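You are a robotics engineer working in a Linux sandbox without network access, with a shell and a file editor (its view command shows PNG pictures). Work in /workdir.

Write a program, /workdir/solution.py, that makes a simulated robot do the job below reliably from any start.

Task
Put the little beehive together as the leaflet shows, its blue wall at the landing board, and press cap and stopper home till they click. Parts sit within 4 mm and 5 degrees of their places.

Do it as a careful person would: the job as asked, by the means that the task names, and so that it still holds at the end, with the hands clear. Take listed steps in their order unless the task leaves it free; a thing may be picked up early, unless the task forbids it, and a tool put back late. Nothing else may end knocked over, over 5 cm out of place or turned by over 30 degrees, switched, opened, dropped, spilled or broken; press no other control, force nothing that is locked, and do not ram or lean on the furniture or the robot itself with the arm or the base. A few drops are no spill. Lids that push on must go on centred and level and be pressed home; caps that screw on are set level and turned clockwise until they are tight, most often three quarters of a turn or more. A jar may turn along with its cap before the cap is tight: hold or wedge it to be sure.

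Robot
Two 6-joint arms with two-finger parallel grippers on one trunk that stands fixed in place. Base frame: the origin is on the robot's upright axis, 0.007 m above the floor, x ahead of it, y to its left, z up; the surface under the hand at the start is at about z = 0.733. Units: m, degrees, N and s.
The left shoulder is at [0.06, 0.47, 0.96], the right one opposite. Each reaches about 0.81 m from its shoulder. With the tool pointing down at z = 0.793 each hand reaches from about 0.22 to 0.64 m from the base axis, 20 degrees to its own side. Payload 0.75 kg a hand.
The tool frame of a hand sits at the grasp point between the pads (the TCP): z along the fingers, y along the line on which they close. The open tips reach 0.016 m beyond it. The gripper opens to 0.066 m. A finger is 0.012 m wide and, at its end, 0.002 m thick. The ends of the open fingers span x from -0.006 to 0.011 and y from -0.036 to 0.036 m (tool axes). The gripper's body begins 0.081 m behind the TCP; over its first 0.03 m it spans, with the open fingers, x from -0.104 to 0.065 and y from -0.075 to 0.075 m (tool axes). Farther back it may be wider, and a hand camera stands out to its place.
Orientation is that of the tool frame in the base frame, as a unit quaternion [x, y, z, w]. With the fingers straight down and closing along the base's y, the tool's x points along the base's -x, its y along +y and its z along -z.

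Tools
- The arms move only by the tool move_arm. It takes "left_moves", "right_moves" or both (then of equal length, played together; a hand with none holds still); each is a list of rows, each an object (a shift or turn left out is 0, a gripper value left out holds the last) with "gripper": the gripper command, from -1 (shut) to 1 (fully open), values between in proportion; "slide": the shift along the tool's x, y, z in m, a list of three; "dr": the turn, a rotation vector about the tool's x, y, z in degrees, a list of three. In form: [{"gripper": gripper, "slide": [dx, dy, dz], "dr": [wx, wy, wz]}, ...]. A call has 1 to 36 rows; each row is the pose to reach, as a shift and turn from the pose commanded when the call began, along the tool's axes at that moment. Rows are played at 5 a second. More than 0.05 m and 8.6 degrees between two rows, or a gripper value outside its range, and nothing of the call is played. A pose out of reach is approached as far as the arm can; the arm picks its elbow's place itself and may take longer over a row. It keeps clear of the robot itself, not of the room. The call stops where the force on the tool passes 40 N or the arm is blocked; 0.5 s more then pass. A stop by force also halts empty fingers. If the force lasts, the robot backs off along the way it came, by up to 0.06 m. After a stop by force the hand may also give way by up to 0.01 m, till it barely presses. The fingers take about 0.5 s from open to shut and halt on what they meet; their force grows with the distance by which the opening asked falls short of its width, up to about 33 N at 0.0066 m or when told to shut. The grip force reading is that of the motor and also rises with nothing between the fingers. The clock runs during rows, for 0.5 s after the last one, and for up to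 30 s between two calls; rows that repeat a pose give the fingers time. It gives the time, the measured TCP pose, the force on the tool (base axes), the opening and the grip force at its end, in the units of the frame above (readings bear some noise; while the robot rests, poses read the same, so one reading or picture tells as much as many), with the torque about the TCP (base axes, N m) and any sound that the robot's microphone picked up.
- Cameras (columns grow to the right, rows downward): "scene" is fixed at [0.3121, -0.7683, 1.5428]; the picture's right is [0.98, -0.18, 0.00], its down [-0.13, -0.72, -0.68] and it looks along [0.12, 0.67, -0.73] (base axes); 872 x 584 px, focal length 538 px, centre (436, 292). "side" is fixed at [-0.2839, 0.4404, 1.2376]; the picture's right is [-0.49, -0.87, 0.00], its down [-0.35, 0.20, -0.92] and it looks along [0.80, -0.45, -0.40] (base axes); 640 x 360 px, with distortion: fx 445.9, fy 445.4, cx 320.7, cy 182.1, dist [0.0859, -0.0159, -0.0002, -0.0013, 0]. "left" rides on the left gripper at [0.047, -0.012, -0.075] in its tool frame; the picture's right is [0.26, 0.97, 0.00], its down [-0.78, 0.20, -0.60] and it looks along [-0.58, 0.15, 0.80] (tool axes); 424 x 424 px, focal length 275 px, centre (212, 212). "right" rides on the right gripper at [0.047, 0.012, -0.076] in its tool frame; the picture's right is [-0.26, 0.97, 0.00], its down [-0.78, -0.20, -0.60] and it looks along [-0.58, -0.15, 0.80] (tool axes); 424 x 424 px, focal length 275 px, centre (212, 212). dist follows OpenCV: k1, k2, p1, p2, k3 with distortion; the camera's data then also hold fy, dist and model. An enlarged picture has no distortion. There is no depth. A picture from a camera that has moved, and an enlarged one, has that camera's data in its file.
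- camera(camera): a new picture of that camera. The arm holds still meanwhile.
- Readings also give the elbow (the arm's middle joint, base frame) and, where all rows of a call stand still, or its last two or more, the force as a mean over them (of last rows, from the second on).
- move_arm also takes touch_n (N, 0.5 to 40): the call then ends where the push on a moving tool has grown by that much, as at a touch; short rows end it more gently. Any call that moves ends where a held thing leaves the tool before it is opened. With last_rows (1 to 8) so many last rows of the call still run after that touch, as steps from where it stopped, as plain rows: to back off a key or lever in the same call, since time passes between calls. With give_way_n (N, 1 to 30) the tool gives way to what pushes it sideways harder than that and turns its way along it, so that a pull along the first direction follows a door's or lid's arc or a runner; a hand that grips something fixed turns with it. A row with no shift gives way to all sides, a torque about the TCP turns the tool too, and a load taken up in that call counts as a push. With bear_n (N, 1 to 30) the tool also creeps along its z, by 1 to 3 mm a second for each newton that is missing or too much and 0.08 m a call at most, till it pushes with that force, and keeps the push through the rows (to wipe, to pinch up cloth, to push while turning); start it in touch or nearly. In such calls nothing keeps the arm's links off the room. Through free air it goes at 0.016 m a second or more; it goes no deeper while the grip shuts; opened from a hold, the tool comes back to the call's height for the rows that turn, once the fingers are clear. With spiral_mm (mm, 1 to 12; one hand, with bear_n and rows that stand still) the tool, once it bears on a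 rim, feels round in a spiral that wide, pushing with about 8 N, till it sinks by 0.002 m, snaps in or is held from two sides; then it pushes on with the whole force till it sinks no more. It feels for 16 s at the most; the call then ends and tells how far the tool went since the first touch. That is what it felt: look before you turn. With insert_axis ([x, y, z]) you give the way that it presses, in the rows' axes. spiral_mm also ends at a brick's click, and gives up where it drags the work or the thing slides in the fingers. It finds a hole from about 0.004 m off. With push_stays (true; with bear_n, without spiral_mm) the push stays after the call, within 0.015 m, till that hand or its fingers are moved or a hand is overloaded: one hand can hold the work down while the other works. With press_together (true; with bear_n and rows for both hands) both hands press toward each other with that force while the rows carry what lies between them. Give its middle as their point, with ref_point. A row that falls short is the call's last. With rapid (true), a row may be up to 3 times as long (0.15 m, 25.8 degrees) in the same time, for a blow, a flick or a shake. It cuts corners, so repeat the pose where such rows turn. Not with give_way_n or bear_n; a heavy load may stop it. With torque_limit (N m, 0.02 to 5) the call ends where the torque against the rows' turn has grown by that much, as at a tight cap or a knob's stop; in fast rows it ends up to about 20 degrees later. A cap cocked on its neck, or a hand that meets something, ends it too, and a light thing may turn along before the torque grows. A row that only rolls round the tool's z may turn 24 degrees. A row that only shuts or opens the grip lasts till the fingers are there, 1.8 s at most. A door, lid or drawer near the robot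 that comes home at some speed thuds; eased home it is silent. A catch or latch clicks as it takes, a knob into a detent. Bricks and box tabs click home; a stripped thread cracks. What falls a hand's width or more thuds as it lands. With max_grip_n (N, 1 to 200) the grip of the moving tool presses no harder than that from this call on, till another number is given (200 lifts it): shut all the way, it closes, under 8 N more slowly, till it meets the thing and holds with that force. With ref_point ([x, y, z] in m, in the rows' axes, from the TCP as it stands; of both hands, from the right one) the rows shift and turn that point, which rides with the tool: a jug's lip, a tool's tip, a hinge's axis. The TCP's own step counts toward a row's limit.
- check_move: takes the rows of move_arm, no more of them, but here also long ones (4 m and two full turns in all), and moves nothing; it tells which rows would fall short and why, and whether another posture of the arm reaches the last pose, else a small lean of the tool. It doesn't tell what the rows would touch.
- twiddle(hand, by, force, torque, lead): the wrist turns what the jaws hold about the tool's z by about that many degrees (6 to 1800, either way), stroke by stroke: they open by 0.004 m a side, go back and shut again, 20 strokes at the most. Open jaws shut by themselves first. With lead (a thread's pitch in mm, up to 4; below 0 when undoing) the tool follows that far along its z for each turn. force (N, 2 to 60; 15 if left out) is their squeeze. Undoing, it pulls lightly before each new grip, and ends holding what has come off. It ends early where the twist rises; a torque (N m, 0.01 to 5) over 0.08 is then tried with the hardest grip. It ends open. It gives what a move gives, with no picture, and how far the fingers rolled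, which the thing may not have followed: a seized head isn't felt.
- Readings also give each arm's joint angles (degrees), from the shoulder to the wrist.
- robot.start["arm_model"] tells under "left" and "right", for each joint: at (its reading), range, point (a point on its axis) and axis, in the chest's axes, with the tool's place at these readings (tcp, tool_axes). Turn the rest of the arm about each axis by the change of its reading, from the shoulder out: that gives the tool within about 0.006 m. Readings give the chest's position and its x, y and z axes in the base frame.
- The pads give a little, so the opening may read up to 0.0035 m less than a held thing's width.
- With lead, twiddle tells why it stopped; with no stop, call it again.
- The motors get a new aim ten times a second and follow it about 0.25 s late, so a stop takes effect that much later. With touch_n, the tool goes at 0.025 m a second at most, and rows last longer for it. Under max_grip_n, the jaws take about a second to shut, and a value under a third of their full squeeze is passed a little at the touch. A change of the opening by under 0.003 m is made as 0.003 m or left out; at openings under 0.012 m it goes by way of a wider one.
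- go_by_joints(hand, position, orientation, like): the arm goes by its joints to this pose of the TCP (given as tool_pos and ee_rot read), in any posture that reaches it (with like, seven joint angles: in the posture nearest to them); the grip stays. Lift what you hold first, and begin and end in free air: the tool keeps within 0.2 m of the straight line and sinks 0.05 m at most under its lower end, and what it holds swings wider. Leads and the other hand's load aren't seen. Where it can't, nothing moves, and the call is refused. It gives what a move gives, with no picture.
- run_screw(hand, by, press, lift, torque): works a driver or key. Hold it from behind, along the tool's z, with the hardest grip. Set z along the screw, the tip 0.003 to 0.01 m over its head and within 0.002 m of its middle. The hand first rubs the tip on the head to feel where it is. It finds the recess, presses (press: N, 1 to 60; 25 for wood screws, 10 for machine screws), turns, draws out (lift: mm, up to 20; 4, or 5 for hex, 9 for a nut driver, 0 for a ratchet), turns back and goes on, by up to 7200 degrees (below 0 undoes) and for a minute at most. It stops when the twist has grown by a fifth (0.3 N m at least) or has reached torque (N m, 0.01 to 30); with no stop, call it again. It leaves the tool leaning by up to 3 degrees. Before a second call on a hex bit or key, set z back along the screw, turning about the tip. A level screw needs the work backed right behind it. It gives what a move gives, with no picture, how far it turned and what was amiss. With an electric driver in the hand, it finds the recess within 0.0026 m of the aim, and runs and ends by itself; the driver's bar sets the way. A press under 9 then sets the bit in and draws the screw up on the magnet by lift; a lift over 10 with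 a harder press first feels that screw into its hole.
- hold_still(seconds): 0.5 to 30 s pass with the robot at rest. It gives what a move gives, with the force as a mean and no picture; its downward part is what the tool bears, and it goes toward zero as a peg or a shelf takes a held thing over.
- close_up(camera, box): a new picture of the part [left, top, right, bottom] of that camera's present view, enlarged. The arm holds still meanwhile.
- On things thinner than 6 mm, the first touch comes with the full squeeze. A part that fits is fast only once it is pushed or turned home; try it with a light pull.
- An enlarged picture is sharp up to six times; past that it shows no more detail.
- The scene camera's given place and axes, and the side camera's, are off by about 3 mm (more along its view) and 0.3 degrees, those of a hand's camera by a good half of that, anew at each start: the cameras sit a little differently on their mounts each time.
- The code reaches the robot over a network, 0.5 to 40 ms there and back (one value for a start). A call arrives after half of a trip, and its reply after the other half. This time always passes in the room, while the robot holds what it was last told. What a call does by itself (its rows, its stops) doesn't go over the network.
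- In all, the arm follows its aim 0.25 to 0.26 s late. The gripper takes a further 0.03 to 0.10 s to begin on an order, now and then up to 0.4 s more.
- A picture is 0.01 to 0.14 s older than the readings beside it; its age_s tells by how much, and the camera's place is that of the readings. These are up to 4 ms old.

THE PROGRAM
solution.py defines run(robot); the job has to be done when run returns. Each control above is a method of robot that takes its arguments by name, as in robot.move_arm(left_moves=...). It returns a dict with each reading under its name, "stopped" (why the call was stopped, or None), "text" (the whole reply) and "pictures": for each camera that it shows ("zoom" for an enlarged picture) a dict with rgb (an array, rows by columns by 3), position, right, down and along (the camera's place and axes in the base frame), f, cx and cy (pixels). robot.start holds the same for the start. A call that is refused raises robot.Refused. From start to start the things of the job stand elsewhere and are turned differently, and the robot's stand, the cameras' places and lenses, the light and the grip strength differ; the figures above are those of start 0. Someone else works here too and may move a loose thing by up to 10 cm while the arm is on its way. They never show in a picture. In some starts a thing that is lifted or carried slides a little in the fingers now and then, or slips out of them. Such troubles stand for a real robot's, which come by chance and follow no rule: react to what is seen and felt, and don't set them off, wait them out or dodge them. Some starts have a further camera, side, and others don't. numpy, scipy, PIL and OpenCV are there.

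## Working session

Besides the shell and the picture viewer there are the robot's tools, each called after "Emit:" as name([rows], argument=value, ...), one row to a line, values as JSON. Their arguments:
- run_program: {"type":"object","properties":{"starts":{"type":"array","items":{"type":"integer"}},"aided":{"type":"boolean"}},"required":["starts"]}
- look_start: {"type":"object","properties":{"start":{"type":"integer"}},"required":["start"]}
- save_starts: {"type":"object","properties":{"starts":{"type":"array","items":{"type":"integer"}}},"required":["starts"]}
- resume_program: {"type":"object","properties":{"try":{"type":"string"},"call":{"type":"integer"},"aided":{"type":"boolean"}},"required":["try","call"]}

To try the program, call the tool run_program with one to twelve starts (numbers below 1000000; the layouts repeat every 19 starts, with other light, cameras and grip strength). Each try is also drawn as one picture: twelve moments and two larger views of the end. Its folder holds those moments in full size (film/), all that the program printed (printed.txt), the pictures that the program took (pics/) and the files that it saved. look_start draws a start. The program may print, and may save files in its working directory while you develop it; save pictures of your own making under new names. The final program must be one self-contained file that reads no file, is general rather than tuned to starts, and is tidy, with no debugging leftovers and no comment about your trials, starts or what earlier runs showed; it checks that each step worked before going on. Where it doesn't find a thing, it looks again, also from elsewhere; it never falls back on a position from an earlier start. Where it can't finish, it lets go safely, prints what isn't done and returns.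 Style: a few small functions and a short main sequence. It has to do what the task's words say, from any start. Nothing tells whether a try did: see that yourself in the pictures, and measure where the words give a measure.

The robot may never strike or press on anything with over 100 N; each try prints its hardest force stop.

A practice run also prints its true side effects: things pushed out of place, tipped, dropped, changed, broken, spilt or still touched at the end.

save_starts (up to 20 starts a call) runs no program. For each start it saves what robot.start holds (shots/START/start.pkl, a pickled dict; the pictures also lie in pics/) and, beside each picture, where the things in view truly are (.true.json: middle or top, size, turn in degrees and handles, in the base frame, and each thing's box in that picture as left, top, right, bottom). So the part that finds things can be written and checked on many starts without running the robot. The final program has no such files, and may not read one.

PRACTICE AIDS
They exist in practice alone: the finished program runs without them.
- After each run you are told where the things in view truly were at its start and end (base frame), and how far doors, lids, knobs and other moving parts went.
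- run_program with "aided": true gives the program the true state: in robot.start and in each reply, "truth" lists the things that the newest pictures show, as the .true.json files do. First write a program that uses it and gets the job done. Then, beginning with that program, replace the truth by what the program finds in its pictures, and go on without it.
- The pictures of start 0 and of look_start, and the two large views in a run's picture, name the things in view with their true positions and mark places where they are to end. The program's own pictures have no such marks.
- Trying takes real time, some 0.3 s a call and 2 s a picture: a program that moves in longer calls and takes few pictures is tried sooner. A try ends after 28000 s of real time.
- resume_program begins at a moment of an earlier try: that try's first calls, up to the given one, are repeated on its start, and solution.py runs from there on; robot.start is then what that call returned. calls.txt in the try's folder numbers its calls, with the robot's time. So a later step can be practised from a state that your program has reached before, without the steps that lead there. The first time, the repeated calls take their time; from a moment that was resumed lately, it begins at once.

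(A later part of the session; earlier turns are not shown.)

```bash
cd /workdir && ls -la . src exp && wc -l src/*.py
```

```text
.:
total 136
drwxr-xr-x 10 agent agent  4096 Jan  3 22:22 .
drwxr-xr-x 22 root  root   4096 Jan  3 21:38 ..
-rw-r--r--  1 agent agent   282 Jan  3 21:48 build.py
-rw-r--r--  1 agent agent  3450 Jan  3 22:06 calib.py
-rw-r--r--  1 agent agent  2648 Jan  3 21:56 dev.py
drwxr-xr-x  2 agent agent  4096 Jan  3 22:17 exp
-rw-r--r--  1 agent agent  1348 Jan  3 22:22 lay.py
-rwxr-xr-x  1 agent agent    99 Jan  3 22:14 lg
-rw-r--r--  1 agent agent  1080 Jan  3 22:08 lk.py
-rw-r--r--  1 agent agent  2119 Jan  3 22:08 mock.py
-rw-r--r--  1 agent agent   595 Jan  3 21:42 mont.py
drwxr-xr-x  2 agent agent  4096 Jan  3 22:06 old
drwxr-xr-x  2 agent agent  4096 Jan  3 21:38 pics
drwxr-xr-x 20 agent agent  4096 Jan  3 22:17 runs
drwxr-xr-x 21 agent agent  4096 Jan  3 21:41 shots
-rw-r--r--  1 agent agent 47978 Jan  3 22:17 solution.py
drwxr-xr-x  2 agent agent  4096 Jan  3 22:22 src
drwxr-xr-x  3 agent agent  4096 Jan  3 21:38 start0
-rw-r--r--  1 agent agent   618 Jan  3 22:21 t1.py
-rw-r--r--  1 agent agent  1365 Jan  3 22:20 t2.py
-rw-r--r--  1 agent agent   805 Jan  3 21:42 tr.py
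drwxr-xr-x  2 agent agent  4096 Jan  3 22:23 v

exp:
total 36
drwxr-xr-x  2 agent agent 4096 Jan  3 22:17 .
drwxr-xr-x 10 agent agent 4096 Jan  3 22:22 ..
-rw-r--r--  1 agent agent 2681 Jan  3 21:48 collect.py
-rw-r--r--  1 agent agent 4091 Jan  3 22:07 devkit.py
-rw-r--r--  1 agent agent 1775 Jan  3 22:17 drag.py
-rw-r--r--  1 agent agent 2450 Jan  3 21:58 fric.py
-rw-r--r--  1 agent agent 2958 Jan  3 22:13 obl.py
-rw-r--r--  1 agent agent 1028 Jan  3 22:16 obl2.py
-rw-r--r--  1 agent agent 1220 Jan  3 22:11 sing.py

src:
total 84
drwxr-xr-x  2 agent agent  4096 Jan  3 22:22 .
drwxr-xr-x 10 agent agent  4096 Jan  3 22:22 ..
-rw-r--r--  1 agent agent  5415 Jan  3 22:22 a_geometry.py
-rw-r--r--  1 agent agent  6225 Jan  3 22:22 b_parts.py
-rw-r--r--  1 agent agent 11154 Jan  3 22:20 c_vision.py
-rw-r--r--  1 agent agent  6467 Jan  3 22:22 d_kinematics.py
-rw-r--r--  1 agent agent  9142 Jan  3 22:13 e_arm.py
-rw-r--r--  1 agent agent  4064 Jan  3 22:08 f_bench.py
-rw-r--r--  1 agent agent  2654 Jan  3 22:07 g_ways.py
-rw-r--r--  1 agent agent  6412 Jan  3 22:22 h_finding.py
-rw-r--r--  1 agent agent  8506 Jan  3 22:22 i_grasps.py
  156 src/a_geometry.py
  107 src/b_parts.py
  210 src/c_vision.py
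  126 src/d_kinematics.py
  171 src/e_arm.py
   82 src/f_bench.py
   49 src/g_ways.py
  110 src/h_finding.py
  163 src/i_grasps.py
 1174 total
```

```bash
cd /workdir && cat src/a_geometry.py src/b_parts.py
```

```text
"""Assembles the little beehive with two arms.

Every part is known as a few convex solids. Their edges are fitted to the pictures, which tells
where the parts and the hands truly are; grasps and ways are planned on the same solids.
"""
import functools
import itertools

import cv2
import numpy as np
from scipy.spatial import ConvexHull
from scipy.spatial.transform import Rotation

MM = 0.001
DEG = np.pi / 180
UP = np.array([0.0, 0.0, 1.0])


class Trouble(Exception):
    """A step did not work out."""


# ---------------------------------------------------------------- poses

def pose(position=(0, 0, 0), rotation=None):
    T = np.eye(4)
    T[:3, 3] = position
    if rotation is not None:
        T[:3, :3] = rotation
    return T


def shift(x=0.0, y=0.0, z=0.0):
    """A translation given in millimetres."""
    return pose(np.array([x, y, z], float) * MM)


def turn(axis, degrees):
    i, j = {"x": (1, 2), "y": (2, 0), "z": (0, 1)}[axis]
    T = np.eye(4)
    T[i, i] = T[j, j] = np.cos(degrees * DEG)
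    T[j, i] = np.sin(degrees * DEG)
    T[i, j] = -T[j, i]
    return T


def inv(T):
    return pose(-T[:3, :3].T @ T[:3, 3], T[:3, :3].T)


def apply(T, points):
    return np.asarray(points) @ T[:3, :3].T + T[:3, 3]


def rotvec(R):
    return Rotation.from_matrix(R).as_rotvec()


def motion(twist, pivot):
    """The rigid motion that turns about the pivot by twist[3:] and shifts by twist[:3]."""
    R = cv2.Rodrigues(np.asarray(twist[3:], float))[0]
    return pose(pivot + twist[:3] - R @ pivot, R)


def offset(A, B):
    """Shift and rotation vector, in base axes, that lead from pose A to pose B."""
    return np.r_[B[:3, 3] - A[:3, 3], rotvec(B[:3, :3] @ A[:3, :3].T)]


def nudged(T, twist):
    return motion(np.asarray(twist, float), T[:3, 3]) @ T


def apart(A, B):
    """Distance in millimetres and angle in degrees between two poses."""
    d = offset(A, B)
    return np.linalg.norm(d[:3]) / MM, np.linalg.norm(d[3:]) / DEG


def line(A, B, mm, degrees):
    """Poses on the straight way from A to B, no farther apart than given."""
    n = int(max(np.divide(apart(A, B), (mm, degrees)))) + 1
    return [nudged(A, offset(A, B) * k / n) for k in range(1, n + 1)]


def unit(v):
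    return v / (np.linalg.norm(v, axis=-1, keepdims=True) + 1e-12)


def heading(T):
    return np.arctan2(T[1, 0], T[0, 0]) / DEG


# ---------------------------------------------------------------- solids

class Solid:
    """A convex solid of one colour, from corners in millimetres."""

    def __init__(self, corners, paint):
        hull = ConvexHull(np.unique(np.round(np.array(corners, float), 4), axis=0) * MM)
        self.corners, self.paint = hull.points[hull.vertices], paint
        self.planes = hull.equations[np.unique(hull.equations.round(5) + 0.0, axis=0, return_index=True)[1]]

    def edge_points(self, step=1.5 * MM):
        """Rows of point, tangent, the two face normals and the length of edge it stands for."""
        on = np.abs(self.corners @ self.planes[:, :3].T + self.planes[:, 3]) < 1e-6
        rows = []
        for i, j in zip(*np.nonzero(np.triu(on.astype(int) @ on.T, 1) == 2)):
            a, b = self.corners[i], self.corners[j]
            length = np.linalg.norm(b - a)
            n = max(1, int(length / step))
            rest = np.r_[unit(b - a), self.planes[on[i] & on[j], :3].ravel(), length / n]
            rows.append(np.c_[a + np.outer((np.arange(n) + 0.5) / n, b - a), np.tile(rest, (n, 1))])
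        return np.vstack(rows)


def box(x, y, z, paint, bevel=0.0):
    """A box; a single number is a half width, and the bevel takes off its top edges."""
    x, y, z = [(-v, v) if np.isscalar(v) else sorted(v) for v in (x, y, z)]
    b = np.broadcast_to(bevel, 4)
    top = itertools.product((x[0] + b[0], x[1] - b[1]), (y[0] + b[2], y[1] - b[3]), z[1:])
    return Solid([*itertools.product(x, y, (z[0], z[1] - b.max())), *top], paint)


def disc(radius, z, paint, x=0.0, bevel=0.0):
    rings = [(radius, z[0]), (radius, z[1] - bevel), (radius - bevel, z[1])]
    return Solid([(x + r * np.cos(a), r * np.sin(a), h) for r, h in rings
                  for a in np.arange(24) * 15 * DEG], paint)


class Shape:
    """A rigid set of solids."""

    def __init__(self, solids):
        self.solids = solids
        self.corners = np.vstack([s.corners for s in solids])
        self.low, self.high = self.corners.min(0), self.corners.max(0)
        self.middle, self.radius = (self.low + self.high) / 2, np.linalg.norm(self.high - self.low) / 2
        self.edges = np.vstack([s.edge_points() for s in solids])
        self.rank = np.arange(len(self.edges)) * 0.618034 % 1
        self.blocks = [((s.corners.max(0) + s.corners.min(0)) / 2, np.ptp(s.corners, axis=0) / 2) for s in solids]
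        points = np.vstack([self.corners, self.edges[:, :3]])
        points = points[np.argsort(-np.linalg.norm((points - self.middle) / (self.high - self.low), axis=1))]
        points = points[np.unique(np.floor((points - self.middle) / (14 * MM)), axis=0, return_index=True)[1]]
        self.balls = np.c_[points, np.zeros(len(points))]


class Body:
    """A shape at a pose in the base frame; its base is the body or the arm that bears it."""

    def __init__(self, name, shape, T, base=None):
        self.name, self.shape, self.T, self.base = name, shape, T, base

    @property
    def middle(self):
        return apply(self.T, self.shape.middle)
# ---------------------------------------------------------------- the parts (millimetres)

COLOURS = {  # brightness against the mat, log(red / green), log(blue / green), and their spreads
    "mat": (0.0, -0.10, -0.27, 0.5, 0.06, 0.08), "oak": (-0.1, 0.35, -0.50, 0.4, 0.08, 0.17),
    "pine": (0.3, 0.23, -0.40, 0.4, 0.07, 0.13), "blue": (-0.1, -0.22, 0.05, 0.4, 0.14, 0.11),
    "white": (0.4, 0.07, -0.13, 0.4, 0.07, 0.10), "brown": (-0.6, 0.31, -0.30, 0.35, 0.11, 0.12),
    "yellow": (0.0, 0.25, -1.2, 0.5, 0.12, 0.40), "green": (-0.1, -0.42, -0.42, 0.4, 0.18, 0.16),
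    "red": (-0.3, 0.95, -0.18, 0.5, 0.40, 0.15), "pink": (0.1, 0.58, 0.11, 0.5, 0.20, 0.10),
    "zinc": (0.3, 0.03, -0.04, 0.45, 0.08, 0.12), "black": (-1.0, 0.06, -0.06, 0.5, 0.10, 0.16),
    "mesh": (-0.1, 0.08, -0.12, 0.8, 0.08, 0.10), "hole": (-0.9, 0.05, -0.35, 0.6, 0.16, 0.25),
    "robot": (-0.7, 0.07, -0.10, 0.5, 0.08, 0.10),
}
PAINTS, HUES = list(COLOURS), np.float32(list(COLOURS.values()))
SIGNS = list(itertools.product((-1, 1), (-1, 1)))


def floor_shape():
    solids = [box(115, 77, (16, 30), "oak"), box(50, (-104, -77), (22, 30), "oak")]
    solids += [box((80 * s, 110 * s), 77, (0, 16), "oak") for s in (-1, 1)]
    post = (((92.9, 115), (54.9, 77)), ((87, 115), (68.2, 77)), ((106.2, 115), (49, 77)), ((87, 95.8), (49, 57.8)))
    solids += [box(np.multiply(x, sx), np.multiply(y, sy), (30, 135), "oak", 1.5) for sx, sy in SIGNS for x, y in post]
    return Shape(solids)


def long_wall_shape(paint, rail_top):
    """The notched ledge is on the +y side, the rails for a slide on the -y side."""
    solids = [box(92.5, 5, (0, 105), paint), box(86, (5, 13), (78.3, 86.8), "pine")]
    solids += [box((max(x - 7.5, -86), min(x + 7.5, 86)), (5, 13), (86.8, 93.6), "pine", 2)
               for x in 35 * (np.arange(6) - 2.5)]
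    for s in (-1, 1):
        solids += [box((22.4 * s, 28.4 * s), (-13, -5), (20, rail_top), "zinc"),
                   box((17 * s, 28.4 * s), (-13, -9), (20, rail_top), "zinc")]
    return Shape(solids)


def frame_shape():
    bars = [box(7.9, (40 * s, 46 * s), (0, 76.4), "pine") for s in (-1, 1)]
    return Shape([box(9.5, 56.5, (76.4, 85), "pine"), box(7.9, 46, (0, 6), "pine"), box(1.5, 40, (6, 76.4), "yellow"), *bars])


def feeder_shape():
    solids = [box(12, 46, (0, 3), "black")]
    for s in (-1, 1):
        solids += [box((9.5 * s, 12 * s), 46, (0, 85), "black"), box(12, (43 * s, 46 * s), (0, 85), "black"),
                   box(9.4, (46 * s, 56.5 * s), (76.4, 85), "black")]
    return Shape(solids)


def slide_shape(paint, *openings):
    return Shape([box(22, (-3, 0), (0, 80), paint), box(7.5, (-17.6, -3), (64, 79.7), paint),
                  *(box(x, (-3.02, 0.02), z, look) for x, z, look in openings)])


SHAPES = {
    "floor": floor_shape(),
    "blue wall": long_wall_shape("blue", 48),
    "white wall": long_wall_shape("white", 55),
    "end wall": Shape([box(54.5, 5, (0, 105), "pine", 1.5)]),
    "yellow slide": slide_shape("yellow", *((12, (z, z + 4), "hole") for z in (4, 10, 16))),
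    "green slide": slide_shape("green", (15, (11, 47), "mesh")),
    "feeder": feeder_shape(),
    "slab": Shape([box(7.6, 39, (0, 76), "white", 2)]),
    "frame": frame_shape(),
    "crown board": Shape([box(95, 48, (0, 4.7), "pine"), box(86, 57, (0, 4.7), "pine"),
                          box((13.2, 26.6), 25.7, (4.7, 22.7), "brown", 1),
                          disc(7, (4, 4.72), "mat", -17.5), disc(9.1, (4, 4.72), "mat", 70)]),
    "cage": Shape([disc(6.4, (0, 51.5), "yellow"), disc(13.1, (51.5, 62.3), "yellow"), disc(5.9, (62.3, 70), "yellow")]),
    "stopper": Shape([disc(8.8, (0, 5), "red"), disc(12.5, (5, 17.4), "red", bevel=1)]),
    "cap": Shape([disc(10.6, (0, 14), "pink", bevel=1)]),
    "roof": Shape([box(126, 88, (44.5, 47.5), "zinc"), box(123.3, 85.4, (0, 44.5), "blue"),
                   box(39.5, 7.6, (47.5, 67.3), "brown", 1)]),
    "wall rack": Shape([box(105.2, (-103.4, 65), (0, 20), "brown")]),
    "holder": Shape([box(100, 24.5, (0, 25.5), "brown"), box((62.5, 77.5), 7.5, (20, 25.52), "hole"),
                     *(box((x - 23, x + 23), 2.3, (20, 25.52), "hole") for x in (-68, 2))]),
    "frame rack": Shape([box((-244.3, 18), 58, (0, 20), "brown")]),
}
STOCK = {
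    "wall rack": [("white wall", shift(0, 50.1, 6)), ("blue wall", shift(0, 0, 6)),
                  ("end wall", shift(0, -46.3, 6)), ("end wall", shift(0, -88.2, 6))],
    "frame rack": [("slab", shift(0, 0, 6)), ("feeder", shift(-46, 0, 6)),
                   *(("frame", shift(-93.1 - 44.1 * k, 0, 6)) for k in range(4))],
}


def grid(x, y, z):
    return list(itertools.product(*map(np.atleast_1d, (x, y, z))))


LONG_WALL_PINCHES = [("y", 10, grid((-70, -35, 0, 35, 70), 0, 95) + grid((-78, 78), 0, (20, 60)))]
SLIDE_PINCHES = [("x", 15, grid(0, (-9, -12.5), 72)), ("x", 44, grid(0, -5.5, (45, 68)) + grid(0, -1.5, (12, 40))),
                 ("y", 3, grid((-15, 15), -1.5, (27, 54)))]
PINCHES = {  # the axis along which the fingers close, the width between them and the points between their tips
    "floor": [(axis, 28, grid((-101, 101), (-63, 63), 118)) for axis in "xy"],
    "blue wall": LONG_WALL_PINCHES, "white wall": LONG_WALL_PINCHES,
    "end wall": [("y", 10, grid((-40, -20, 0, 20, 40), 0, 90) + grid((-40, 40), 0, (20, 55)))],
    "yellow slide": SLIDE_PINCHES, "green slide": SLIDE_PINCHES,
    "feeder": [("x", 24, grid(0, (-34, -17, 0, 17, 34), 78) + grid(0, (-34, 34), (14, 45)))],
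    "slab": [("x", 15.2, grid(0, (-27, -13, 0, 13, 27), 67.5) + grid(0, (-27, 27), (12, 38)))],
    "frame": [("x", 19, grid(0, (-40, -20, 0, 20, 40), 77)), ("x", 15.8, grid(0, (-39, 39), (12, 45)))],
    "crown board": [("x", 13.4, grid(19.9, (-15, 0, 15), 12)), ("z", 4.7, grid((-60, -10), (-44, 44), 2.35))],
    "cage": [("round", 26.2, grid(0, 0, 57)), ("round", 12.8, grid(0, 0, 25))],
    "stopper": [("round", 25, grid(0, 0, 11))],
    "cap": [("round", 21.2, grid(0, 0, 7))],
    "roof": [("y", 15.2, grid((-28, -14, 0, 14, 28), 0, 55))],
}
HEFT = {"floor": 0, "blue wall": 1.2, "white wall": 1.2, "end wall": 0.7, "feeder": 0.7, "slab": 1.0, "frame": 0.5,
        "crown board": 0.7, "roof": 3.0}  # newtons; the other parts weigh next to nothing
```

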